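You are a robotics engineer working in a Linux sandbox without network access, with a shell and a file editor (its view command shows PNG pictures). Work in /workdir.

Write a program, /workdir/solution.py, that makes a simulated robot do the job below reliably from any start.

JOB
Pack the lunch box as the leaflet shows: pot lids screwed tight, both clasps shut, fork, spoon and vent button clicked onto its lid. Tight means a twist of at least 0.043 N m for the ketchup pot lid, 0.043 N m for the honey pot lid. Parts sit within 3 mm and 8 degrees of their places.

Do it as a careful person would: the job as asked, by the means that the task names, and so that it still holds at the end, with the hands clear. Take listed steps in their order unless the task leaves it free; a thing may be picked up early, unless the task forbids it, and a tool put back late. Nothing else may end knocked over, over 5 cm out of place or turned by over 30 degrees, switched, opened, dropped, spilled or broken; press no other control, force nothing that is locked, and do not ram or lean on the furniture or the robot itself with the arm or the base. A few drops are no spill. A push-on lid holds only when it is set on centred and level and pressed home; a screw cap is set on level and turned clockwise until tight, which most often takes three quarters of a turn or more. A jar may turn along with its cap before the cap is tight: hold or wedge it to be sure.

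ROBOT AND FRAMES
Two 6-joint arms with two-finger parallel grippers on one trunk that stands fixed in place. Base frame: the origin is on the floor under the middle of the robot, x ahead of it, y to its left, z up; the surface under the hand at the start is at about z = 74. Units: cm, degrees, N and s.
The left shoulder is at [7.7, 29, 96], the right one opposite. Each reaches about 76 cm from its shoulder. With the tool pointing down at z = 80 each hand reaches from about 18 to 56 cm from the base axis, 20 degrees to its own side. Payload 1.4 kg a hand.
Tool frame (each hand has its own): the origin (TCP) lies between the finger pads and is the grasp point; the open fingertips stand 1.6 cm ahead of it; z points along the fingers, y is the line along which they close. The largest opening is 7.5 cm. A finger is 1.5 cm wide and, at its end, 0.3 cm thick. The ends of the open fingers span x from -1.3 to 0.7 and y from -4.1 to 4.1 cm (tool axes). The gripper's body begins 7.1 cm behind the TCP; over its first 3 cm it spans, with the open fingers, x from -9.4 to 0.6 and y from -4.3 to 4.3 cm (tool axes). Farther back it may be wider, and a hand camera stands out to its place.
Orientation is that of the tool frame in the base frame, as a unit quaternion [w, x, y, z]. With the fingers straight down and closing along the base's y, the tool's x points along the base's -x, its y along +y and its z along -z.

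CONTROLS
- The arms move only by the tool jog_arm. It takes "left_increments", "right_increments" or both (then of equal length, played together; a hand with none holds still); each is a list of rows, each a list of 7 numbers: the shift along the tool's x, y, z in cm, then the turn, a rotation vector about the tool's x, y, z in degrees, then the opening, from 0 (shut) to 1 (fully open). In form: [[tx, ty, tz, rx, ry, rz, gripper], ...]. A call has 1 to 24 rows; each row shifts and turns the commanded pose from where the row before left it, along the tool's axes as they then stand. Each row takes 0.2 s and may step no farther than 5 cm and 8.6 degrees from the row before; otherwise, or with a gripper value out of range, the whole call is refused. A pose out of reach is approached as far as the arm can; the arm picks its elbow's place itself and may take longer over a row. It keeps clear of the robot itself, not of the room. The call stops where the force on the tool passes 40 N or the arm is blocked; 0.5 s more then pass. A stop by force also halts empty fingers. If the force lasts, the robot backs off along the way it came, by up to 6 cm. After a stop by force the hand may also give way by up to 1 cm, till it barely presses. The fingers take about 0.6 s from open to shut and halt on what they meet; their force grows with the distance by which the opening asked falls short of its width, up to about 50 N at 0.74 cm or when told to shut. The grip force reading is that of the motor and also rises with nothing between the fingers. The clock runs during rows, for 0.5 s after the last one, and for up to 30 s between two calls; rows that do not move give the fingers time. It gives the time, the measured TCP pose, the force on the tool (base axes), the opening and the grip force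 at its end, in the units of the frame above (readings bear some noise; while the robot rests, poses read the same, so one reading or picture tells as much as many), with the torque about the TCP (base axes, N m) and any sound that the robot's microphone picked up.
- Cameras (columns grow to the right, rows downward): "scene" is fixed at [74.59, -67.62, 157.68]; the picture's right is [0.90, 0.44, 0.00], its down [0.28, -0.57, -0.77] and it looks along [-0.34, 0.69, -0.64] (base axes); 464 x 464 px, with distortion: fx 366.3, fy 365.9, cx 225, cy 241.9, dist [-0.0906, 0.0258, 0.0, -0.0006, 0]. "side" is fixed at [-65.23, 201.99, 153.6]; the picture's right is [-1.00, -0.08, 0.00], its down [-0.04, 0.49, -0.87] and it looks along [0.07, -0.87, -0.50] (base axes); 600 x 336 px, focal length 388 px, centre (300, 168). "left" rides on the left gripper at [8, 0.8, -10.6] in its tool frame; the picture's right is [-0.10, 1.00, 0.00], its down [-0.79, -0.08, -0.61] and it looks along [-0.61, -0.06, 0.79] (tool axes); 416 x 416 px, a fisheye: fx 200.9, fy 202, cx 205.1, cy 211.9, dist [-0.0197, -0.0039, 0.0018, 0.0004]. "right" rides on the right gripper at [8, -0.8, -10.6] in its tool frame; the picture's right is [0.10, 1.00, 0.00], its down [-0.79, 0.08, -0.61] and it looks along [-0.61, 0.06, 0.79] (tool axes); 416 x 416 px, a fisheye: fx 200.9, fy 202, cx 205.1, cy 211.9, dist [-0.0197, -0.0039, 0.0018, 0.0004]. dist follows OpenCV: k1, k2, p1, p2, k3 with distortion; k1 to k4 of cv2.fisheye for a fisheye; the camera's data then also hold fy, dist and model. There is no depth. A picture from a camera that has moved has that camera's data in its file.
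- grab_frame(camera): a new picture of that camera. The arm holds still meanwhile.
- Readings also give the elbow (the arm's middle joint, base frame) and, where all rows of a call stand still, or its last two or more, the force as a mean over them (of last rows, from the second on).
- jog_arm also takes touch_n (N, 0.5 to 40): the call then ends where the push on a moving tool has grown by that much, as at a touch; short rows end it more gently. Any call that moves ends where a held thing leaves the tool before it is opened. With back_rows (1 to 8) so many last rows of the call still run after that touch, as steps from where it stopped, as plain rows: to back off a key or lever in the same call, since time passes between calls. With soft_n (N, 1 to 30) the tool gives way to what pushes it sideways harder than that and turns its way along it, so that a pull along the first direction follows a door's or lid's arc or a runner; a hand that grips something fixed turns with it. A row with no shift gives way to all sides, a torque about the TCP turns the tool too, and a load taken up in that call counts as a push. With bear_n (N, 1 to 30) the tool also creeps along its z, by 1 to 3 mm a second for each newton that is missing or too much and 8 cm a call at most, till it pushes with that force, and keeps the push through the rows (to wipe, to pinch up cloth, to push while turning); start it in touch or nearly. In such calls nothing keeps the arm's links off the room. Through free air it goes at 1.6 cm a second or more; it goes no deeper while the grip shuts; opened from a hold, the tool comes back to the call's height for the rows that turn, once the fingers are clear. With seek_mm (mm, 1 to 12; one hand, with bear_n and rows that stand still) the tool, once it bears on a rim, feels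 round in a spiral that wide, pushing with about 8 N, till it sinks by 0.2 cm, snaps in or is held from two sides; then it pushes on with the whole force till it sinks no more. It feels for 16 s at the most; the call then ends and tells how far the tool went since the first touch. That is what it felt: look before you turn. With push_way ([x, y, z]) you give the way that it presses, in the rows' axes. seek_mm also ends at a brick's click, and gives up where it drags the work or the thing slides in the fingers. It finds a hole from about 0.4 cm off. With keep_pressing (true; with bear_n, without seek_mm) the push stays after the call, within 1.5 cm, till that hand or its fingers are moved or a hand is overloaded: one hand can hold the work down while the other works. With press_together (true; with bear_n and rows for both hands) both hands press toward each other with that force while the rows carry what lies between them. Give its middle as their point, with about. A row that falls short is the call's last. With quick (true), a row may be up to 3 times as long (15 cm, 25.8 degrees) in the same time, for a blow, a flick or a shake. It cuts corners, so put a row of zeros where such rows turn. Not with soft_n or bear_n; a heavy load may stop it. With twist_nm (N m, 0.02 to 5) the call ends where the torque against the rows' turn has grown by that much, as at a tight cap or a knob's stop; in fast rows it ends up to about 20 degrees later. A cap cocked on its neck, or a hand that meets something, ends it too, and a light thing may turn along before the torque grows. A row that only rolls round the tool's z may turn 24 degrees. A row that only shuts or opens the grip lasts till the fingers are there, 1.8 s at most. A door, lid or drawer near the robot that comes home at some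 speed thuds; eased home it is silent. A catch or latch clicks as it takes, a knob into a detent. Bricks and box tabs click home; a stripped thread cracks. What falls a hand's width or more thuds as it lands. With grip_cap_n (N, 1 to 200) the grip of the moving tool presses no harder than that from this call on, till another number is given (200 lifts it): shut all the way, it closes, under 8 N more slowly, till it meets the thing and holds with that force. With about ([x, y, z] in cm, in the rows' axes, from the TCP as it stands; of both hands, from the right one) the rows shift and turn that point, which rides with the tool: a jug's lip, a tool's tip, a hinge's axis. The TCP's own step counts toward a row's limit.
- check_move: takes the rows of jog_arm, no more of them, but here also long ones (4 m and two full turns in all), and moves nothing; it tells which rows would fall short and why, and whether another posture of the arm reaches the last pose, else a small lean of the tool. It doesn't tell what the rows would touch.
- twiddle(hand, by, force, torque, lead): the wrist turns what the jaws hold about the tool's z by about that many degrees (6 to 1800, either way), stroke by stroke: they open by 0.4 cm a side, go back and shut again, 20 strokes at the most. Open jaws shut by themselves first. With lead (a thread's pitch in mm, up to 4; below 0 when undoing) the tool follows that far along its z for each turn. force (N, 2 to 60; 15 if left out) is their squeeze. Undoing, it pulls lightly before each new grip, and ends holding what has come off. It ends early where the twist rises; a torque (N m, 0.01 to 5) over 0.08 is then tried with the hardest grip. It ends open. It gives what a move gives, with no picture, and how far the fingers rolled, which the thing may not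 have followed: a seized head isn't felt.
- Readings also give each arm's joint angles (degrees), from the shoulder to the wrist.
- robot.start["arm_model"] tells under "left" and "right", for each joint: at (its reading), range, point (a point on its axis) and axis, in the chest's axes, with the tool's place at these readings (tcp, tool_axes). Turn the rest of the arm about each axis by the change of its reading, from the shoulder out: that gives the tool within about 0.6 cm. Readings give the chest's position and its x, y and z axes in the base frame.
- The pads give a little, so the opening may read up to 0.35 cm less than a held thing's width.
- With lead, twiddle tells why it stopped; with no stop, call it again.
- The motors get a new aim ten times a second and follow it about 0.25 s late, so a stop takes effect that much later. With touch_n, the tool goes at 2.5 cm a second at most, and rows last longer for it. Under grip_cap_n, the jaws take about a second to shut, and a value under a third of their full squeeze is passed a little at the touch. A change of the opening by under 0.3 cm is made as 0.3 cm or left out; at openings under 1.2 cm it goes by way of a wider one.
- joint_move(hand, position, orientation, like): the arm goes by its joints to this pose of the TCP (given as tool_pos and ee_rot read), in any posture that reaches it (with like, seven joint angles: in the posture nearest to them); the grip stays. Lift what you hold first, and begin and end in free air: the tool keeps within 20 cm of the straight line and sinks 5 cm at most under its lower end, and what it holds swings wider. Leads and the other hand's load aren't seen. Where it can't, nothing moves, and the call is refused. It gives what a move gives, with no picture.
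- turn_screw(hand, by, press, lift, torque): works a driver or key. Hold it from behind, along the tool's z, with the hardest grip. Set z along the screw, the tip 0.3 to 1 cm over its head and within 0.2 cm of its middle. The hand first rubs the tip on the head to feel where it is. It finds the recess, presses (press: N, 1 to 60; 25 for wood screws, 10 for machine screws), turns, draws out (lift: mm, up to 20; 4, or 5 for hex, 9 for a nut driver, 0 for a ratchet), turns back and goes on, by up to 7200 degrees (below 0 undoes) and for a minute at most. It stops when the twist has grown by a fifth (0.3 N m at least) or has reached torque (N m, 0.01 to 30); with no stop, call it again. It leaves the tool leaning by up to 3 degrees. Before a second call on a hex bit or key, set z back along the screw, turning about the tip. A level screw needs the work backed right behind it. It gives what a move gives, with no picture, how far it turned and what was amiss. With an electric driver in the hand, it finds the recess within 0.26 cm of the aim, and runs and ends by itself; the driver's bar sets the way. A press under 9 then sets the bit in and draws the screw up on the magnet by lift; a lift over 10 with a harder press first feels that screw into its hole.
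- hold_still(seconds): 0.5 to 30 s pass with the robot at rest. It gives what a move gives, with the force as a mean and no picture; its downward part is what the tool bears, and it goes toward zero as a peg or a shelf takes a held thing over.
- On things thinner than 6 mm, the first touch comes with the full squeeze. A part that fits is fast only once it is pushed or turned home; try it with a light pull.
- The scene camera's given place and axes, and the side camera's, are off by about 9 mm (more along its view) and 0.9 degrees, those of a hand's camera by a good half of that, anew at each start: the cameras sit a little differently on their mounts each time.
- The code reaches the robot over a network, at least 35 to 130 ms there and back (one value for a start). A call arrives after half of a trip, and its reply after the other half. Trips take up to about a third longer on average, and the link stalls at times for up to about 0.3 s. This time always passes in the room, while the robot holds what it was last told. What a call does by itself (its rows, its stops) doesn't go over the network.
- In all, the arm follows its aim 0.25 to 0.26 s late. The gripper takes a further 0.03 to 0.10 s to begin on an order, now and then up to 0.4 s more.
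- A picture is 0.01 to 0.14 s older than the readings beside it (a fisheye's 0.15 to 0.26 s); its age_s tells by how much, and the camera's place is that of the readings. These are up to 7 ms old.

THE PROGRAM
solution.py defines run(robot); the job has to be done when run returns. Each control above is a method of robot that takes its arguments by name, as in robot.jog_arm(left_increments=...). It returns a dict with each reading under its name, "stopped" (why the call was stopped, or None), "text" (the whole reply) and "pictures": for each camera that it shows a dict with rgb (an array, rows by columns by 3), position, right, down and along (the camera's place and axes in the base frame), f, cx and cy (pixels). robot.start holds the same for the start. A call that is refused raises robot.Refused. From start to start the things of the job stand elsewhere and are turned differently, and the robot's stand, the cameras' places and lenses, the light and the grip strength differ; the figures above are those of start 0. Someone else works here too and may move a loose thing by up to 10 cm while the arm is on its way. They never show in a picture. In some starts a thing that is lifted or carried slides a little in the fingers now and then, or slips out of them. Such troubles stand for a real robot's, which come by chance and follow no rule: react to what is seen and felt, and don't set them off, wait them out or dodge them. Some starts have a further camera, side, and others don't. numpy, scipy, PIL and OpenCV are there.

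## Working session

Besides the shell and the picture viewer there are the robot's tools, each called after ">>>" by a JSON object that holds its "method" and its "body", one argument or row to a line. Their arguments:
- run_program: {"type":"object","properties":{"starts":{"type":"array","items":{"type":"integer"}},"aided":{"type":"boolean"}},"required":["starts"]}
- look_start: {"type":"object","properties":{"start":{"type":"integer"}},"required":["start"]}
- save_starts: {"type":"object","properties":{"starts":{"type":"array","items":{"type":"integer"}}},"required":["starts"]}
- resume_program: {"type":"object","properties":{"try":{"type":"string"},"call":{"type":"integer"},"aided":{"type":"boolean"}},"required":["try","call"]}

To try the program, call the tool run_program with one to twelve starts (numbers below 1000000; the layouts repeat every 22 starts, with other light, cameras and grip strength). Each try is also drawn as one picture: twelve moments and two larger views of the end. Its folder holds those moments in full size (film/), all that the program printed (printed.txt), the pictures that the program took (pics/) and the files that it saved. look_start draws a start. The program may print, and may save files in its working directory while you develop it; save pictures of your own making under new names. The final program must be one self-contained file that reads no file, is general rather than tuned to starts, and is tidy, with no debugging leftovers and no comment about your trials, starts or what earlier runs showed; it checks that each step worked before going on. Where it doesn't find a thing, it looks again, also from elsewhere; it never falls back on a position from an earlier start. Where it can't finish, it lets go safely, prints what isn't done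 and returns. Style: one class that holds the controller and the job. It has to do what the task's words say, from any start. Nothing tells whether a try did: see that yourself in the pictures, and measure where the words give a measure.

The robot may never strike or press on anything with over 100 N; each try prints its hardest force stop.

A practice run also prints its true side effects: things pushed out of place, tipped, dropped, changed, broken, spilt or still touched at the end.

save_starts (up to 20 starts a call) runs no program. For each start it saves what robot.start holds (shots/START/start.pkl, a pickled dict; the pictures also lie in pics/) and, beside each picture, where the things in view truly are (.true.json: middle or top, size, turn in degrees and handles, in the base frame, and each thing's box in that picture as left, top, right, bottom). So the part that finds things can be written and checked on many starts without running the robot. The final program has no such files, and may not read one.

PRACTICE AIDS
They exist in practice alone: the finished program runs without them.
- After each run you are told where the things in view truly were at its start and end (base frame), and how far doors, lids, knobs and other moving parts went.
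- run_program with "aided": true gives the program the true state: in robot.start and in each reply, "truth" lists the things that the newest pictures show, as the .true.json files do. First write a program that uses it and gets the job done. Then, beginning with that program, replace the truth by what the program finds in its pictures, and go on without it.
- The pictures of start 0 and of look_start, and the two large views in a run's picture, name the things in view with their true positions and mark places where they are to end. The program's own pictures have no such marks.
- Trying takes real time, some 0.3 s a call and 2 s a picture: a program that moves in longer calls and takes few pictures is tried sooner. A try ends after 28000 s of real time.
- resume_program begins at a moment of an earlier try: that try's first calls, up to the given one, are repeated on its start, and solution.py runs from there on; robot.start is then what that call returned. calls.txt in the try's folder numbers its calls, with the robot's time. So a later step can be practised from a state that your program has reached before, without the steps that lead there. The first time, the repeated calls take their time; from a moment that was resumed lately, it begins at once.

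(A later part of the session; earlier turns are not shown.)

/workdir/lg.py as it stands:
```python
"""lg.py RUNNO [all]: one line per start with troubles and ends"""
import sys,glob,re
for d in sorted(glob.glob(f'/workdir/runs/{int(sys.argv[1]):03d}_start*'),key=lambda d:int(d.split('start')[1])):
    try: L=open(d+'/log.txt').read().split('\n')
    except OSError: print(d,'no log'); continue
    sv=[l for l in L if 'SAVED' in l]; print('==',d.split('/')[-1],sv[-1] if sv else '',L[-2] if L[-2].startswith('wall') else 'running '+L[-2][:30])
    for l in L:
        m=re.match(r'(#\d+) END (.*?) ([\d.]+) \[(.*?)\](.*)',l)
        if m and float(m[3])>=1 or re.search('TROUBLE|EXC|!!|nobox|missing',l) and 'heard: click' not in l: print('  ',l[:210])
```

>>> {"method": "run_program", "body": {
  "starts": [14,15,16,17,18,19,20,21],
  "aided": true
}}

```text
start 14: the program ran to its end; ended at 1950 s after 1249 calls; force stops 0; side effects: none; picture: runs/050_start14/film.png
truly, at the start (base frame, cm): lunch box middle [55.2, 3.2, 77.6], turned -90.0 degrees; divider middle [55.9, -17.0, 77.5], turned -90.0 degrees; divider middle [55.9, -21.4, 77.5], turned -90.0 degrees; ice pack middle [59.6, -31.4, 75.5], turned 70.0 degrees; egg bread finger middle [40.1, -22.7, 75.6], turned 74.0 degrees; egg bread finger middle [29.8, -33.2, 75.3], turned 21.0 degrees; pink snack cup middle [33.2, -11.0, 76.1], turned 2.0 degrees; purple snack cup middle [29.4, -19.0, 75.9], turned -75.0 degrees; cherry tomato middle [43.5, -15.3, 76.2], turned -90.0 degrees; round cheese middle [57.3, 20.1, 75.8], turned -79.0 degrees; ketchup pot middle [28.5, 29.4, 76.1], turned 132.0 degrees; honey pot middle [28.6, -2.1, 76.1], turned -165.0 degrees; lunch box lid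 middle [51.5, 31.7, 76.2], turned 0.0 degrees; ketchup pot lid middle [28.5, 21.6, 75.1], turned -53.0 degrees; honey pot lid middle [33.5, 40.2, 75.3], turned -117.0 degrees; lunch fork middle [42.9, 11.1, 75.3], turned -90.0 degrees
truly, at the end (base frame, cm): lunch box middle [44.0, 1.6, 77.6], turned -66.0 degrees; divider middle [45.5, -1.9, 77.4], turned -66.0 degrees; divider middle [42.4, 5.2, 77.4], turned -66.0 degrees; egg bread finger middle [40.6, 8.6, 77.4], turned 115.0 degrees; pink snack cup middle [48.0, 3.0, 76.5], turned 98.0 degrees; purple snack cup middle [40.6, 0.2, 76.5], turned -105.0 degrees; round cheese middle [40.8, 0.1, 76.6], turned -108.0 degrees; ketchup pot middle [50.5, -4.0, 76.9], turned 158.0 degrees; honey pot middle [43.8, -7.0, 76.9], turned -71.0 degrees; lunch box lid middle [44.0, 1.6, 81.4], turned -66.0 degrees; honey pot lid middle [43.8, -7.0, 78.3], turned -47.0 degrees; lunch fork middle [48.0, 3.4, 81.6], turned -66.0 degrees; lunch spoon middle [40.0, -0.2, 81.6], turned -66.0 degrees; vent button middle [40.7, 8.9, 81.7], turned -110.0 degrees; left lunch box clasp middle [39.0, 12.7, 80.3], turned to -0.0 degrees (shut 0.0, open 100.0); red napkin middle [50.6, -52.2, 75.6], its own corners [[46.7, -55.0, 74.1], [41.1, -48.5, 74.1], [48.7, -42.6, 75.0], [61.6, -61.2, 74.1]], 27% lying open
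truly, parts that move: left lunch box clasp turns from 0 (shut) to 100 (open) degrees: -0 at the start, -0 to -0 on the way, -0 at the end
Trying again: the pink cup has slipped out of the fingers.
Trying again: the pink cup is out of reach.
Trying again: the fingers missed the pink cup.
Trying again: the pink cup is out of reach.
Trying again: the tomato is not where it was.
Trying again: the honey pot has slipped out of the fingers.
Trying again: the box is not where it was.
Trying again: the box is not where it was.
May not sit exactly in place: pink cup
The lunch box is packed.

start 15: the program ran to its end; ended at 1039 s after 659 calls; force stops 0; side effects: none; picture: runs/050_start15/film.png
truly, at the start (base frame, cm): lunch box middle [55.4, -4.0, 77.6], turned -88.0 degrees; divider middle [56.6, -24.3, 77.5], turned -88.0 degrees; divider middle [56.8, -28.7, 77.5], turned -88.0 degrees; ice pack middle [63.8, -41.9, 75.3], turned -98.0 degrees; egg bread finger middle [39.8, -30.1, 75.6], turned -85.0 degrees; egg bread finger middle [37.1, -40.3, 75.6], turned -74.0 degrees; pink snack cup middle [33.9, -2.9, 76.1], turned 91.0 degrees; purple snack cup middle [31.1, -18.9, 76.1], turned -93.0 degrees; cherry tomato middle [44.3, -22.9, 76.2], turned -88.0 degrees; round cheese middle [25.8, -10.5, 75.0], turned -65.0 degrees; ketchup pot middle [31.2, 33.8, 76.1], turned -20.0 degrees; honey pot middle [34.2, 4.2, 76.5], turned -152.0 degrees; lunch box lid middle [55.2, 30.1, 76.2], turned 94.0 degrees; ketchup pot lid middle [39.7, 13.8, 75.4], turned 113.0 degrees; honey pot lid middle [38.2, 26.2, 75.4], turned -95.0 degrees; lunch fork middle [43.0, 3.6, 75.3], turned -88.0 degrees
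truly, at the end (base frame, cm): lunch box middle [40.4, 1.0, 77.6], turned -91.0 degrees; divider middle [40.2, -3.0, 77.4], turned -91.0 degrees; divider middle [40.4, 4.8, 77.4], turned -91.0 degrees; ice pack middle [40.4, 8.7, 75.9], turned -91.0 degrees; egg bread finger middle [40.5, 8.8, 77.4], turned -90.0 degrees; egg bread finger middle [37.9, -42.4, 75.8], turned -88.0 degrees; pink snack cup middle [38.2, -22.0, 76.1], turned 62.0 degrees; purple snack cup middle [31.1, -18.8, 76.1], turned -93.0 degrees; cherry tomato middle [44.3, -22.9, 76.2], turned -88.0 degrees; round cheese middle [25.8, -10.5, 75.0], turned -65.0 degrees; ketchup pot middle [31.2, 33.8, 76.1], turned -20.0 degrees; honey pot middle [34.8, -35.7, 76.5], turned 106.0 degrees; lunch box lid middle [55.2, 30.1, 76.2], turned 94.0 degrees; ketchup pot lid middle [44.3, 25.5, 75.4], turned 132.0 degrees; honey pot lid middle [38.2, 26.2, 75.4], turned -95.0 degrees; lunch fork middle [39.7, 20.4, 75.3], turned 2.0 degrees
Trying again: the bread has slipped out of the fingers.
Trying again: the bread has slipped out of the fingers.
Trying again: the bread is not where it was.
Trying again: the bread is not where it was.
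Trying again: the bread is not where it was.
Trying again: the bread is not where it was.
Not done: bread, purple cup, pink cup, cheese, tomato, honey pot, ketchup pot, honey pot lid, ketchup pot lid, box lid, vent button, spoon, fork, clasps

start 16: the program ran to its end; ended at 1348 s after 858 calls; force stops 0; side effects: none; picture: runs/050_start16/film.png
truly, at the start (base frame, cm): lunch box middle [54.1, -8.3, 77.6], turned -93.0 degrees; divider middle [53.6, -28.6, 77.5], turned -93.0 degrees; divider middle [53.4, -33.0, 77.5], turned -93.0 degrees; ice pack middle [47.2, -44.1, 75.5], turned -180.0 degrees; egg bread finger middle [36.4, -33.0, 75.6], turned -90.0 degrees; egg bread finger middle [38.8, -42.7, 75.6], turned -40.0 degrees; pink snack cup middle [32.3, -16.4, 76.1], turned 172.0 degrees; purple snack cup middle [27.3, -23.8, 75.9], turned 9.0 degrees; cherry tomato middle [41.4, -26.2, 76.2], turned -93.0 degrees; round cheese middle [26.7, -8.5, 75.0], turned 8.0 degrees; ketchup pot middle [35.7, -9.6, 76.5], turned -85.0 degrees; honey pot middle [28.3, 7.6, 76.2], turned -157.0 degrees; lunch box lid middle [51.9, 20.3, 76.2], turned -3.0 degrees; ketchup pot lid middle [33.5, 14.4, 75.4], turned -112.0 degrees; honey pot lid middle [32.4, 25.8, 75.4], turned -162.0 degrees; lunch fork middle [42.3, 0.3, 75.3], turned -93.0 degrees
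truly, at the end (base frame, cm): lunch box middle [43.1, -5.8, 77.6], turned -90.0 degrees; divider middle [43.1, -9.6, 77.4], turned -90.0 degrees; divider middle [43.2, -1.9, 77.4], turned -90.0 degrees; ice pack middle [43.1, 2.1, 75.9], turned -90.0 degrees; egg bread finger middle [43.1, 2.0, 77.4], turned -89.0 degrees; egg bread finger middle [42.9, 2.0, 79.0], turned -90.0 degrees; pink snack cup middle [46.6, -5.8, 76.5], turned 156.0 degrees; purple snack cup middle [39.4, -5.8, 76.5], turned -53.0 degrees; ketchup pot middle [46.6, -13.7, 76.9], turned 15.0 degrees; honey pot middle [39.4, -13.6, 76.9], turned -132.0 degrees; lunch box lid middle [43.0, -5.9, 81.4], turned -90.0 degrees; ketchup pot lid middle [46.6, -13.7, 78.3], turned 7.0 degrees; honey pot lid middle [39.4, -13.6, 78.3], turned -89.0 degrees; lunch fork middle [47.4, -5.9, 81.6], turned -90.0 degrees; lunch spoon middle [38.6, -5.8, 81.6], turned -90.0 degrees; vent button middle [43.0, 2.1, 81.7], turned -87.0 degrees
The lunch box is packed.

start 17: the program ran to its end; ended at 1257 s after 839 calls; force stops 0; side effects: none; picture: runs/050_start17/film.png
truly, at the start (base frame, cm): lunch box middle [55.5, -1.4, 77.6], turned 104.0 degrees; divider middle [55.5, -27.8, 77.5], turned -89.0 degrees; divider middle [55.6, -32.2, 77.5], turned -89.0 degrees; ice pack middle [63.9, -42.8, 75.5], turned 176.0 degrees; egg bread finger middle [29.5, -42.0, 75.4], turned -168.0 degrees; egg bread finger middle [43.8, -44.2, 75.6], turned -163.0 degrees; pink snack cup middle [51.2, -20.7, 76.1], turned -148.0 degrees; purple snack cup middle [32.9, -31.9, 76.1], turned 108.0 degrees; cherry tomato middle [43.2, -26.3, 76.2], turned -89.0 degrees; round cheese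 middle [37.2, -20.3, 75.8], turned 37.0 degrees; ketchup pot middle [30.8, -22.9, 76.5], turned -91.0 degrees; honey pot middle [34.1, 7.5, 76.5], turned -89.0 degrees; lunch box lid middle [54.4, 28.0, 76.0], turned 157.0 degrees; ketchup pot lid middle [34.4, 13.5, 75.4], turned -4.0 degrees; honey pot lid middle [29.8, 20.9, 75.4], turned 47.0 degrees; lunch fork middle [42.1, 0.2, 75.3], turned -89.0 degrees
truly, at the end (base frame, cm): lunch box middle [43.9, -3.2, 77.6], turned 66.0 degrees; divider middle [42.3, -6.7, 77.4], turned -114.0 degrees; divider middle [45.5, 0.3, 77.4], turned -114.0 degrees; egg bread finger middle [40.7, -10.4, 79.0], turned -113.0 degrees; pink snack cup middle [40.6, -1.7, 76.5], turned -113.0 degrees; purple snack cup middle [47.3, -4.7, 76.5], turned 85.0 degrees; ketchup pot middle [43.7, 5.4, 76.9], turned 108.0 degrees; honey pot middle [50.4, 2.5, 76.9], turned 113.0 degrees; lunch box lid middle [43.9, -3.1, 81.4], turned 66.0 degrees; ketchup pot lid middle [43.7, 5.4, 78.3], turned 151.0 degrees; honey pot lid middle [50.4, 2.5, 78.3], turned -104.0 degrees; lunch fork middle [39.9, -1.3, 81.6], turned 67.0 degrees; lunch spoon middle [47.9, -4.9, 81.6], turned 66.0 degrees; vent button middle [40.7, -10.4, 81.7], turned -157.0 degrees; left lunch box clasp middle [39.1, -14.3, 80.3], turned to -0.0 degrees (shut 0.0, open 100.0); egg carrier middle [52.5, 52.5, 77.0], turned -90.0 degrees
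truly, parts that move: left lunch box clasp turns from 0 (shut) to 100 (open) degrees: -0 at the start, -0 to -0 on the way, -0 at the end
The lunch box is packed.

start 18: the program ran to its end; ended at 1702 s after 1128 calls; force stops 0; side effects: none; picture: runs/050_start18/film.png
truly, at the start (base frame, cm): lunch box middle [56.3, 3.6, 77.6], turned -80.0 degrees; divider middle [53.7, -20.4, 77.5], turned -92.0 degrees; divider middle [53.6, -24.8, 77.5], turned -92.0 degrees; ice pack middle [49.4, -33.8, 75.5], turned 89.0 degrees; egg bread finger middle [36.6, -25.1, 75.6], turned -89.0 degrees; egg bread finger middle [33.7, -37.5, 75.4], turned 168.0 degrees; pink snack cup middle [34.1, -8.0, 76.1], turned -92.0 degrees; purple snack cup middle [33.8, -16.8, 76.1], turned -92.0 degrees; cherry tomato middle [41.5, -18.2, 76.2], turned -92.0 degrees; round cheese middle [30.0, 0.1, 75.8], turned 8.0 degrees; ketchup pot middle [36.3, 6.7, 76.5], turned 133.0 degrees; honey pot middle [34.3, 16.0, 76.5], turned -92.0 degrees; lunch box lid middle [40.4, 37.3, 76.0], turned -179.0 degrees; ketchup pot lid middle [42.6, 24.6, 75.4], turned -159.0 degrees; honey pot lid middle [27.8, 23.0, 75.0], turned 93.0 degrees; lunch fork middle [41.8, 8.3, 75.3], turned -92.0 degrees
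truly, at the end (base frame, cm): lunch box middle [41.9, -1.4, 77.6], turned -115.0 degrees; divider middle [40.2, -4.9, 77.4], turned -115.0 degrees; divider middle [43.6, 2.1, 77.4], turned -115.0 degrees; ice pack middle [45.3, 5.7, 75.9], turned -115.0 degrees; egg bread finger middle [45.1, 5.7, 77.4], turned 67.0 degrees; pink snack cup middle [45.1, -2.8, 76.5], turned 140.0 degrees; purple snack cup middle [38.6, 0.2, 76.5], turned -143.0 degrees; round cheese middle [38.8, 0.3, 76.6], turned -28.0 degrees; ketchup pot middle [41.9, -9.9, 76.9], turned -132.0 degrees; honey pot middle [35.4, -6.9, 76.9], turned -173.0 degrees; lunch box lid middle [42.0, -1.5, 81.4], turned -115.0 degrees; ketchup pot lid middle [41.9, -9.9, 78.3], turned -16.0 degrees; honey pot lid middle [35.4, -6.9, 78.3], turned 94.0 degrees; lunch fork middle [46.0, -3.3, 81.6], turned -115.0 degrees; lunch spoon middle [38.0, 0.4, 81.6], turned -115.0 degrees; vent button middle [45.3, 5.8, 81.7], turned -125.0 degrees
Trying again: the pink cup has slipped out of the fingers.
Trying again: the fingers missed the pink cup.
The lunch box is packed.

start 19: the program ran to its end; ended at 1477 s after 882 calls; force stops 0; side effects: lunch tomato broken; picture: runs/050_start19/film.png
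truly, at the start (base frame, cm): lunch box middle [54.5, 7.2, 77.6], turned -90.0 degrees; divider middle [54.9, -13.1, 77.5], turned -90.0 degrees; divider middle [54.9, -17.5, 77.5], turned -90.0 degrees; ice pack middle [47.7, -23.5, 75.5], turned 94.0 degrees; egg bread finger middle [31.3, -30.5, 75.4], turned -141.0 degrees; egg bread finger middle [46.8, -30.8, 75.3], turned 92.0 degrees; pink snack cup middle [35.0, -1.2, 76.1], turned -90.0 degrees; purple snack cup middle [32.1, 7.6, 76.1], turned 170.0 degrees; cherry tomato middle [42.6, -11.3, 76.2], turned -90.0 degrees; round cheese middle [28.6, -16.8, 75.5], turned -160.0 degrees; ketchup pot middle [34.5, 15.3, 76.5], turned -90.0 degrees; honey pot middle [31.2, 24.9, 76.5], turned -106.0 degrees; lunch box lid middle [51.1, 35.7, 76.2], turned 0.0 degrees; ketchup pot lid middle [33.8, 30.8, 75.4], turned -90.0 degrees; honey pot lid middle [35.3, 43.0, 75.4], turned 111.0 degrees; lunch fork middle [42.3, 15.2, 75.3], turned -90.0 degrees
truly, at the end (base frame, cm): lunch box middle [42.5, 3.4, 77.6], turned -68.0 degrees; divider middle [44.0, -0.1, 77.4], turned -68.0 degrees; divider middle [41.0, 7.1, 77.4], turned -68.0 degrees; ice pack middle [39.5, 10.6, 75.9], turned 112.0 degrees; egg bread finger middle [39.5, 10.6, 77.4], turned 113.0 degrees; pink snack cup middle [45.9, 4.7, 76.5], turned -23.0 degrees; purple snack cup middle [39.2, 2.1, 76.5], turned -148.0 degrees; ketchup pot middle [48.9, -2.4, 76.9], turned -163.0 degrees; honey pot middle [42.1, -5.1, 76.9], turned -20.0 degrees; lunch box lid middle [42.5, 3.5, 81.4], turned -68.0 degrees; ketchup pot lid middle [48.9, -2.4, 78.3], turned 166.0 degrees; honey pot lid middle [42.1, -5.1, 78.3], turned -152.0 degrees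; lunch fork middle [46.5, 5.1, 81.6], turned -68.0 degrees; lunch spoon middle [38.4, 1.8, 81.6], turned -68.0 degrees; vent button middle [39.4, 10.9, 81.7], turned 82.0 degrees; left lunch box clasp middle [37.9, 14.7, 80.3], turned to -0.0 degrees (shut 0.0, open 100.0)
truly, parts that move: left lunch box clasp turns from 0 (shut) to 100 (open) degrees: -0 at the start, -0 to -0 on the way, -0 at the end
Trying again: the tomato is not where it was.
Trying again: the box's way is no longer clear.
May not sit exactly in place: tomato
The lunch box is packed.

start 20: the program ran to its end; ended at 777 s after 490 calls; force stops 0; side effects: none; picture: runs/050_start20/film.png
truly, at the start (base frame, cm): lunch box middle [54.4, 1.8, 77.6], turned -105.0 degrees; divider middle [54.1, -21.2, 77.5], turned -90.0 degrees; divider middle [54.1, -25.6, 77.5], turned -90.0 degrees; ice pack middle [56.7, -36.8, 75.5], turned 166.0 degrees; egg bread finger middle [37.1, -26.3, 75.6], turned -87.0 degrees; egg bread finger middle [33.7, -37.9, 75.5], turned -147.0 degrees; pink snack cup middle [34.2, -9.3, 76.1], turned -90.0 degrees; purple snack cup middle [34.1, -18.1, 76.1], turned -90.0 degrees; cherry tomato middle [41.8, -19.3, 76.2], turned -90.0 degrees; round cheese middle [55.1, -15.5, 75.8], turned -13.0 degrees; ketchup pot middle [36.7, 15.9, 76.5], turned 177.0 degrees; honey pot middle [29.6, 15.5, 76.5], turned 35.0 degrees; lunch box lid middle [50.3, 27.6, 76.2], turned 0.0 degrees; ketchup pot lid middle [27.8, 3.1, 75.2], turned -17.0 degrees; honey pot lid middle [29.6, 40.2, 74.6], turned 104.0 degrees; lunch fork middle [41.5, 7.2, 75.3], turned -90.0 degrees
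truly, at the end (base frame, cm): lunch box middle [44.5, 2.6, 77.6], turned -68.0 degrees; divider middle [46.0, -1.2, 80.7], turned -65.0 degrees; divider middle [43.2, 6.2, 77.4], turned -68.0 degrees; ice pack middle [56.7, -36.8, 75.5], turned 166.0 degrees; egg bread finger middle [37.1, -26.3, 75.6], turned -87.0 degrees; egg bread finger middle [33.7, -38.0, 75.5], turned -147.0 degrees; pink snack cup middle [34.2, -9.3, 76.1], turned -90.0 degrees; purple snack cup middle [34.1, -18.1, 76.1], turned -90.0 degrees; cherry tomato middle [41.8, -19.3, 76.2], turned -90.0 degrees; round cheese middle [55.1, -15.5, 75.8], turned -13.0 degrees; ketchup pot middle [32.0, -1.4, 76.5], turned 78.0 degrees; honey pot middle [29.6, 15.5, 76.5], turned 35.0 degrees; lunch box lid middle [50.3, 27.7, 76.2], turned 0.0 degrees; ketchup pot lid middle [27.8, 3.1, 75.2], turned -17.0 degrees; honey pot lid middle [29.6, 40.2, 74.6], turned 104.0 degrees; lunch fork middle [31.0, 29.2, 75.3], turned -91.0 degrees
Trying again: the divider is not in its place.
Trying again: the divider is not in its place.
Trying again: the divider is not in its place.
Trying again: the divider is not in its place.
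Trying again: the divider is not in its place.
Trying again: the divider is not in its place.
Not done: divider, ice pack, bread, bread, purple cup, pink cup, cheese, tomato, honey pot, ketchup pot, honey pot lid, ketchup pot lid, box lid, vent button, spoon, fork, clasps

start 21: the program ran to its end; ended at 1388 s after 879 calls; force stops 0; side effects: none; picture: runs/050_start21/film.png
truly, at the start (base frame, cm): lunch box middle [50.9, 1.0, 77.6], turned 78.0 degrees; divider middle [48.5, -19.4, 77.5], turned -91.0 degrees; divider middle [48.5, -23.8, 77.5], turned -91.0 degrees; ice pack middle [48.2, -34.6, 75.5], turned -8.0 degrees; egg bread finger middle [26.8, -36.9, 75.3], turned 87.0 degrees; egg bread finger middle [38.2, -36.1, 75.6], turned 147.0 degrees; pink snack cup middle [28.7, -7.4, 76.1], turned -91.0 degrees; purple snack cup middle [22.0, -16.7, 75.8], turned 55.0 degrees; cherry tomato middle [36.3, -17.5, 76.2], turned -91.0 degrees; round cheese middle [42.5, 17.7, 75.8], turned 4.0 degrees; ketchup pot middle [31.6, -23.7, 76.5], turned 140.0 degrees; honey pot middle [28.5, 8.6, 76.5], turned -5.0 degrees; lunch box lid middle [51.7, 35.5, 76.0], turned 87.0 degrees; ketchup pot lid middle [29.1, 1.8, 75.4], turned -9.0 degrees; honey pot lid middle [24.9, 38.3, 75.1], turned 79.0 degrees; lunch fork middle [36.1, 9.0, 75.3], turned -91.0 degrees
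truly, at the end (base frame, cm): lunch box middle [40.9, 1.0, 77.6], turned 91.0 degrees; divider middle [40.8, 4.9, 77.4], turned -89.0 degrees; divider middle [41.0, -2.8, 77.4], turned -89.0 degrees; round cheese middle [44.4, 1.0, 76.6], turned -121.0 degrees; lunch box lid middle [40.9, 1.0, 81.4], turned 91.0 degrees; honey pot lid middle [44.3, 8.9, 78.3], turned 167.0 degrees; lunch fork middle [36.5, 1.0, 81.6], turned 91.0 degrees; lunch spoon middle [45.3, 1.1, 81.6], turned 91.0 degrees; vent button middle [41.1, -7.0, 81.7], turned 106.0 degrees; red napkin middle [45.6, -52.2, 75.6], its own corners [[41.7, -55.0, 74.1], [36.1, -48.5, 74.1], [43.7, -42.6, 75.0], [56.6, -61.2, 74.1]], 27% lying open; right lunch box clasp middle [40.7, 13.2, 80.3], turned to -0.0 degrees (shut 0.0, open 100.0); left lunch box clasp middle [41.1, -11.1, 80.3], turned to -0.0 degrees (shut 0.0, open 100.0); divider stand middle [48.5, -21.7, 75.7], turned -91.0 degrees; egg carrier middle [47.5, 62.5, 77.0], turned -90.0 degrees; egg bread half middle [28.0, -71.5, 74.8], turned -86.0 degrees; egg bread half middle [36.8, -71.5, 74.8], turned -93.0 degrees
truly, parts that move: right lunch box clasp turns from 0 (shut) to 100 (open) degrees: -0 at the start, -0 to -0 on the way, -0 at the end; left lunch box clasp turns from 0 (shut) to 100 (open) degrees: -0 at the start, -0 to -0 on the way, -0 at the end
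Trying again: the box is not where it was.
May not sit exactly in place: tomato
The lunch box is packed.
```

```bash
cd /workdir; python3 lg.py 50 | cut -c1-190; python3 t_end.py 50 v | cut -c1-150
```

```text
== 050_start14 #1246 SAVED end wall 2743 cpu 128 mem 270
   #366 TROUBLE the pink cup has slipped out of the fingers lose:927 < send:908 < nudge:992 < sink:1034 < lay:1966
   #416 missing pink cup [46.6 2.00 75.4]
   #418 TROUBLE the pink cup is out of reach allowed_plan:1729 < approach:1735 < pick:1752 < fetch:1859 < put:1883
   #475 !! [] stopped in row 5 (left hand): the held thing left the tool; the commanded pose is now the measured one
   #478 TROUBLE the fingers missed the pink cup pick:1767 < set_aside:1810 < fetch:1858 < put:1883 < pack:1874
   #528 nobox (np.float32(0.39779922), np.float32(108.59919))
   #530 TROUBLE the pink cup is out of reach allowed_plan:1729 < approach:1735 < pick:1752 < set_aside:1810 < fetch:1858
   #605 TROUBLE the tomato is not where it was locate:1657 < approach:1743 < pick:1752 < fetch:1859 < put:1883
   #677 END tomato 1.02 [0.19 .12 .04 .27 -1.08 -1.64] [0.17 3.67 -.10 -143.0 104.0]
   #712 END honey pot 1.19 [-.06 -.01 -.00 5.34 4.72 -1.23] [7.88 -3.68 .40 -137.0 .00]
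   #721 !! [] stopped in row 7 (right hand): the held thing left the tool; the commanded pose is now the measured one
   #721 TROUBLE the honey pot has slipped out of the fingers lose:927 < send:908 < go:972 < glide:977 < travel:1635
   #770 missing honey pot [44.1 -7.43 82.7]
   #993 nobox (np.float32(0.5816956), np.float32(194.86803))
   #993 nobox (np.float32(0.58493644), np.float32(195.9537))
   #993 nobox (np.float32(0.5850483), np.float32(195.99118))
   #993 TROUBLE the box is not where it was seen_box:1687 < shut_clasps:2129 < attempt:2167
   #1060 nobox (np.float32(0.57654065), np.float32(193.71765))
   #1060 nobox (np.float32(0.57863355), np.float32(194.42087))
   #1060 nobox (np.float32(0.5791524), np.float32(194.59521))
   #1060 TROUBLE the box is not where it was seen_box:1687 < shut_clasps:2129 < attempt:2167
   #1127 nobox (np.float32(0.59084034), np.float32(197.34067))
== 050_start15 #655 SAVED bread wall 1412 cpu 125 mem 269
   #337 END bread 1.04 [-.11 -.20 .05 -.95 -.30 .14] [-7.90 -.34 1.80 .00 .00]
   #387 !! [] stopped in row 4 (right hand): the held thing left the tool; the commanded pose is now the measured one
   #387 TROUBLE the bread has slipped out of the fingers lose:927 < send:908 < go:972 < lift:1779 < fetch:1860
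   #446 !! [] stopped in row 3 (right hand): the held thing left the tool; the commanded pose is now the measured one
   #447 TROUBLE the bread has slipped out of the fingers lose:927 < send:908 < send:910 < go:972 < lift:1779
   #499 TROUBLE the bread is not where it was locate:1657 < approach:1743 < pick:1752 < fetch:1859 < put:1883
   #551 TROUBLE the bread is not where it was locate:1657 < approach:1743 < pick:1752 < fetch:1859 < put:1883
   #603 TROUBLE the bread is not where it was locate:1657 < approach:1743 < pick:1752 < fetch:1859 < put:1883
   #655 TROUBLE the bread is not where it was locate:1657 < approach:1743 < pick:1752 < fetch:1859 < put:1883
== 050_start16 #855 SAVED end wall 2210 cpu 95 mem 269
   #178 nobox (np.float32(0.242129), np.float32(79.41831))
   #192 nobox (np.float32(0.230026), np.float32(73.378296))
   #192 END divider 1.69 [0.04 -.04 .07 .33 .34 6.77] [-3.80 -.10 .40 7.00 .00]
   #784 END spoon 1.43 [0.31 -.07 .02 -1.44 .55 .43] [0.30 -4.50 6.20 .00 .00]
== 050_start17 #836 SAVED end wall 2070 cpu 95 mem 269
   #413 END cheese 1.03 [0.17 -.15 .09 1.86 .08 .11] [0.10 -3.68 .80 -63.0 .00]
== 050_start18 #1125 SAVED end wall 2704 cpu 102 mem 269
   #421 TROUBLE the pink cup has slipped out of the fingers lose:927 < send:908 < nudge:992 < sink:1034 < lay:1966
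   #471 missing pink cup [44.2 -3.06 75.3]
   #484 TROUBLE the fingers missed the pink cup pick:1767 < set_aside:1810 < fetch:1858 < put:1883 < pack:1874
   #638 END tomato 1.12 [0.17 -.18 .09 -.12 -.75 -.66] [0.14 3.40 .80 40.0 .00]
   #770 nobox (np.float32(0.22838055), np.float32(47.731533))
   #866 END box lid 1.59 [-.06 -.35 .26 -1.58 .02 .58] [-.01 -.45 5.20 1.00 2.00]
   #919 nobox (np.float32(0.5904207), np.float32(221.40778))
   #1034 END spoon 1.56 [-.07 -.05 .51 -.18 .06 .52]
== 050_start19 #879 SAVED end wall 2203 cpu 148 mem 269
   #164 TROUBLE the tomato is not where it was locate:1657 < approach:1743 < pick:1752 < set_aside:1810 < bring_box:1839
   #241 TROUBLE the box's way is no longer clear bring_box:1842 < pack:1872 < attempt:2167
   #541 END cheese 1.00 [0.20 .09 .13 .64 -.05 -.44] [0.22 -3.57 .80 -63.0 .00]
   #564 END tomato 2.76 [0.42 .44 .02 -.75 .50 -1.83] [0.38 3.97 .00 179.0 115.0]
== 050_start20 #486 SAVED divider wall 1093 cpu 86 mem 268
   #217 nobox (np.float32(0.28575265), np.float32(95.15563))
   #227 END divider 1.23 [0.13 -1.08 .58 10.2 4.00 1.84] [4.18 -.07 3.60 3.00 36.0] [-3.82 .14 .40 .00 .00]
   #229 TROUBLE the divider is not in its place inspect:1673 < locate:1647 < approach:1743 < pick:1752 < fetch:1859
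   #278 missing divider [45.0 -1.84 75.8]
   #280 TROUBLE the divider is not in its place inspect:1673 < locate:1647 < approach:1743 < pick:1752 < fetch:1859
   #329 missing divider [45.0 -1.82 75.2]
   #331 TROUBLE the divider is not in its place inspect:1673 < locate:1647 < approach:1743 < pick:1752 < fetch:1859
   #381 missing divider [45.0 -1.82 75.2]
   #383 TROUBLE the divider is not in its place inspect:1673 < locate:1647 < approach:1743 < pick:1752 < fetch:1859
   #433 missing divider [45.0 -1.82 75.2]
   #435 TROUBLE the divider is not in its place inspect:1673 < locate:1647 < approach:1743 < pick:1752 < fetch:1859
   #484 missing divider [45.0 -1.81 75.2]
   #486 TROUBLE the divider is not in its place inspect:1673 < locate:1647 < approach:1743 < pick:1752 < fetch:1859
== 050_start21 #876 SAVED end wall 2150 cpu 91 mem 270
   #419 END tomato 1.55 [0.22 -.26 .02 -1.45 .28 -1.26] [0.16 3.40 .80 -135.0 .00]
   #652 nobox (np.float32(0.39644516), np.float32(50.348534))
   #652 nobox (np.float32(0.40896985), np.float32(51.12123))
   #652 nobox (np.float32(0.41411898), np.float32(51.764874))
   #652 TROUBLE the box is not where it was seen_box:1687 < inspect:1664 < put:1895 < pack:1874 < attempt:2167
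divider         n=17 true mean [0.05 0.01 0.19] sd [0.09 0.08 0.75] max 0.29 | est err mean [-0.04 -0.05 -0.16] sd [0.06 0.26 0.62]
      17#205 est [-0.09  0.18  0.05 -0.54 -1.72 -0.06] true [0.04 0.   0.  ] [-180.    0.]
      20#227 est [ 0.13 -1.08  0.58 10.2   4.    1.84] true [ 0.28 -0.07  3.2 ] [ 3. 36.]
      21#176 est [ 0.07  0.08 -0.18 -0.91 -1.93 -0.43] true [ 0.   -0.13  0.  ] [-180.    0.]
ice pack        n=7 true mean [ 0.02 -0.    0.  ] sd [0.1  0.09 0.  ] max 0.22 | est err mean [-0.03  0.01  0.08] sd [0.03 0.08 0.04]
      17#243 est [ 0.17 -0.03  0.04  0.44 -0.76  0.3 ] true [0.19 0.12 0.  ] [-180.    0.]
bread           n=14 true mean [ 0.01 -0.05 -0.03] sd [0.08 0.12 0.01] max 0.35 | est err mean [-0.    0.01  0.07] sd [0.04 0.07 0.04]
      15#337 est [-0.11 -0.2   0.05 -0.95 -0.3   0.14] true [-0.1  -0.34 -0.02] [0. 0.]
      18#328 est [ 0.12 -0.14  0.06  1.02  2.13  0.84] true [ 0.21 -0.16 -0.02] [-179.    0.]
purple cup      n=6 true mean [-0.01  0.02  0.  ] sd [0.07 0.05 0.  ] max 0.16 | est err mean [ 0.   -0.01  0.09] sd [0.05 0.03 0.02]
cheese          n=6 true mean [0.03 0.06 0.  ] sd [0.14 0.09 0.  ] max 0.22 | est err mean [ 0.02 -0.02  0.11] sd [0.03 0.06 0.05]
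      19#541 est [ 0.2   0.09  0.13  0.64 -0.05 -0.44] true [0.22 0.03 0.  ] [-63.   0.]
      21#398 est [-0.05  0.17  0.15 -1.55 -1.56 -1.47] true [-0.06  0.2   0.  ] [148.   0.]
tomato          n=6 true mean [ 0.11  0.08 -0.28] sd [0.17 0.22 0.4 ] max 0.53 | est err mean [ 0.04 -0.01  0.32] sd [0.02 0.06 0.4 ]
      14#677 est [ 0.19  0.12  0.04  0.27 -1.08 -1.64] true [ 0.17  0.07 -0.9 ] [-143.  104.]
      17#435 est [-0.16  0.15 -0.04  0.11  0.3   0.17] true [-0.19  0.26  0.  ] [-169.    0.]
      18#638 est [ 0.17 -0.18  0.09 -0.12 -0.75 -0.66] true [ 0.14 -0.2   0.  ] [40.  0.]
      19#564 est [ 0.42  0.44  0.02 -0.75  0.5  -1.83] true [ 0.38  0.37 -0.8 ] [179. 115.]
      21#419 est [ 0.22 -0.26  0.02 -1.45  0.28 -1.26] true [ 0.16 -0.2   0.  ] [-135.    0.]
honey pot       n=7 true mean [-0.02 -0.03  0.  ] sd [0.05 0.1  0.  ] max 0.16 | est err mean [-0.01  0.02  0.04] sd [0.06 0.06 0.05]
ketchup pot     n=6 true mean [-0.04 -0.05  0.  ] sd [0.05 0.06 0.  ] max 0.16 | est err mean [-0.01  0.05  0.06] sd [0.02 0.06 0.04]
honey pot lid   n=6 true mean [0.02 0.01 0.  ] sd [0.07 0.08 0.  ] max 0.16 | est err mean [-0.02 -0.03  0.12] sd [0.07 0.03 0.04]
ketchup pot lid n=6 true mean [-0.03  0.02  0.  ] sd [0.06 0.1  0.  ] max 0.16 | est err mean [0.   0.01 0.1 ] sd [0.04 0.07 0.04]
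box lid         n=7 true mean [-0.01 -0.06  0.05] sd [0.06 0.17 0.  ] max 0.45 | est err mean [0.01 0.03 0.  ] sd [0.05 0.06 0.1 ]
      18#866 est [-0.06 -0.35  0.26 -1.58  0.02  0.58] true [-0.01 -0.45  0.05] [1. 2.]
fork            n=6 true mean [-0.02 -0.03 -0.05] sd [0.07 0.07 0.  ] max 0.15 | est err mean [0.04 0.02 0.11] sd [0.05 0.07 0.02]
pink cup        n=5 true mean [0.04 0.03 0.  ] sd [0.05 0.08 0.  ] max 0.18 | est err mean [ 0.   -0.03  0.1 ] sd [0.04 0.07 0.04]
vent button     n=1 true mean [-0.07  0.1  -0.05] sd [0. 0. 0.] max 0.12 | est err mean [ 0.13 -0.12  0.05] sd [0. 0. 0.]
spoon           n=3 true mean [ 0.06 -0.01 -0.05] sd [0.14 0.05 0.  ] max 0.26 | est err mean [ 0.01 -0.01  0.07] sd [0.03 0.02 0.03]
      16#784 est [ 0.31 -0.07  0.02 -1.44  0.55  0.43] true [ 0.25 -0.08 -0.05] [0. 0.]
```

```bash
cd /workdir && wc -l src/*.py && ls runs | tail -12
```

```text
   212 src/a_geom.py
   316 src/b_vision.py
   298 src/c_parts.py
   231 src/d_control.py
    44 src/e_see.py
    30 src/f_views.py
   153 src/g_survey.py
   127 src/h_find.py
   182 src/i_plan.py
   220 src/j_handle.py
   309 src/k_steps.py
    55 src/l_job.py
  2177 total
046_start2
047_start2
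048_start2
049_start2
050_start14
050_start15
050_start16
050_start17
050_start18
050_start19
050_start20
050_start21
```

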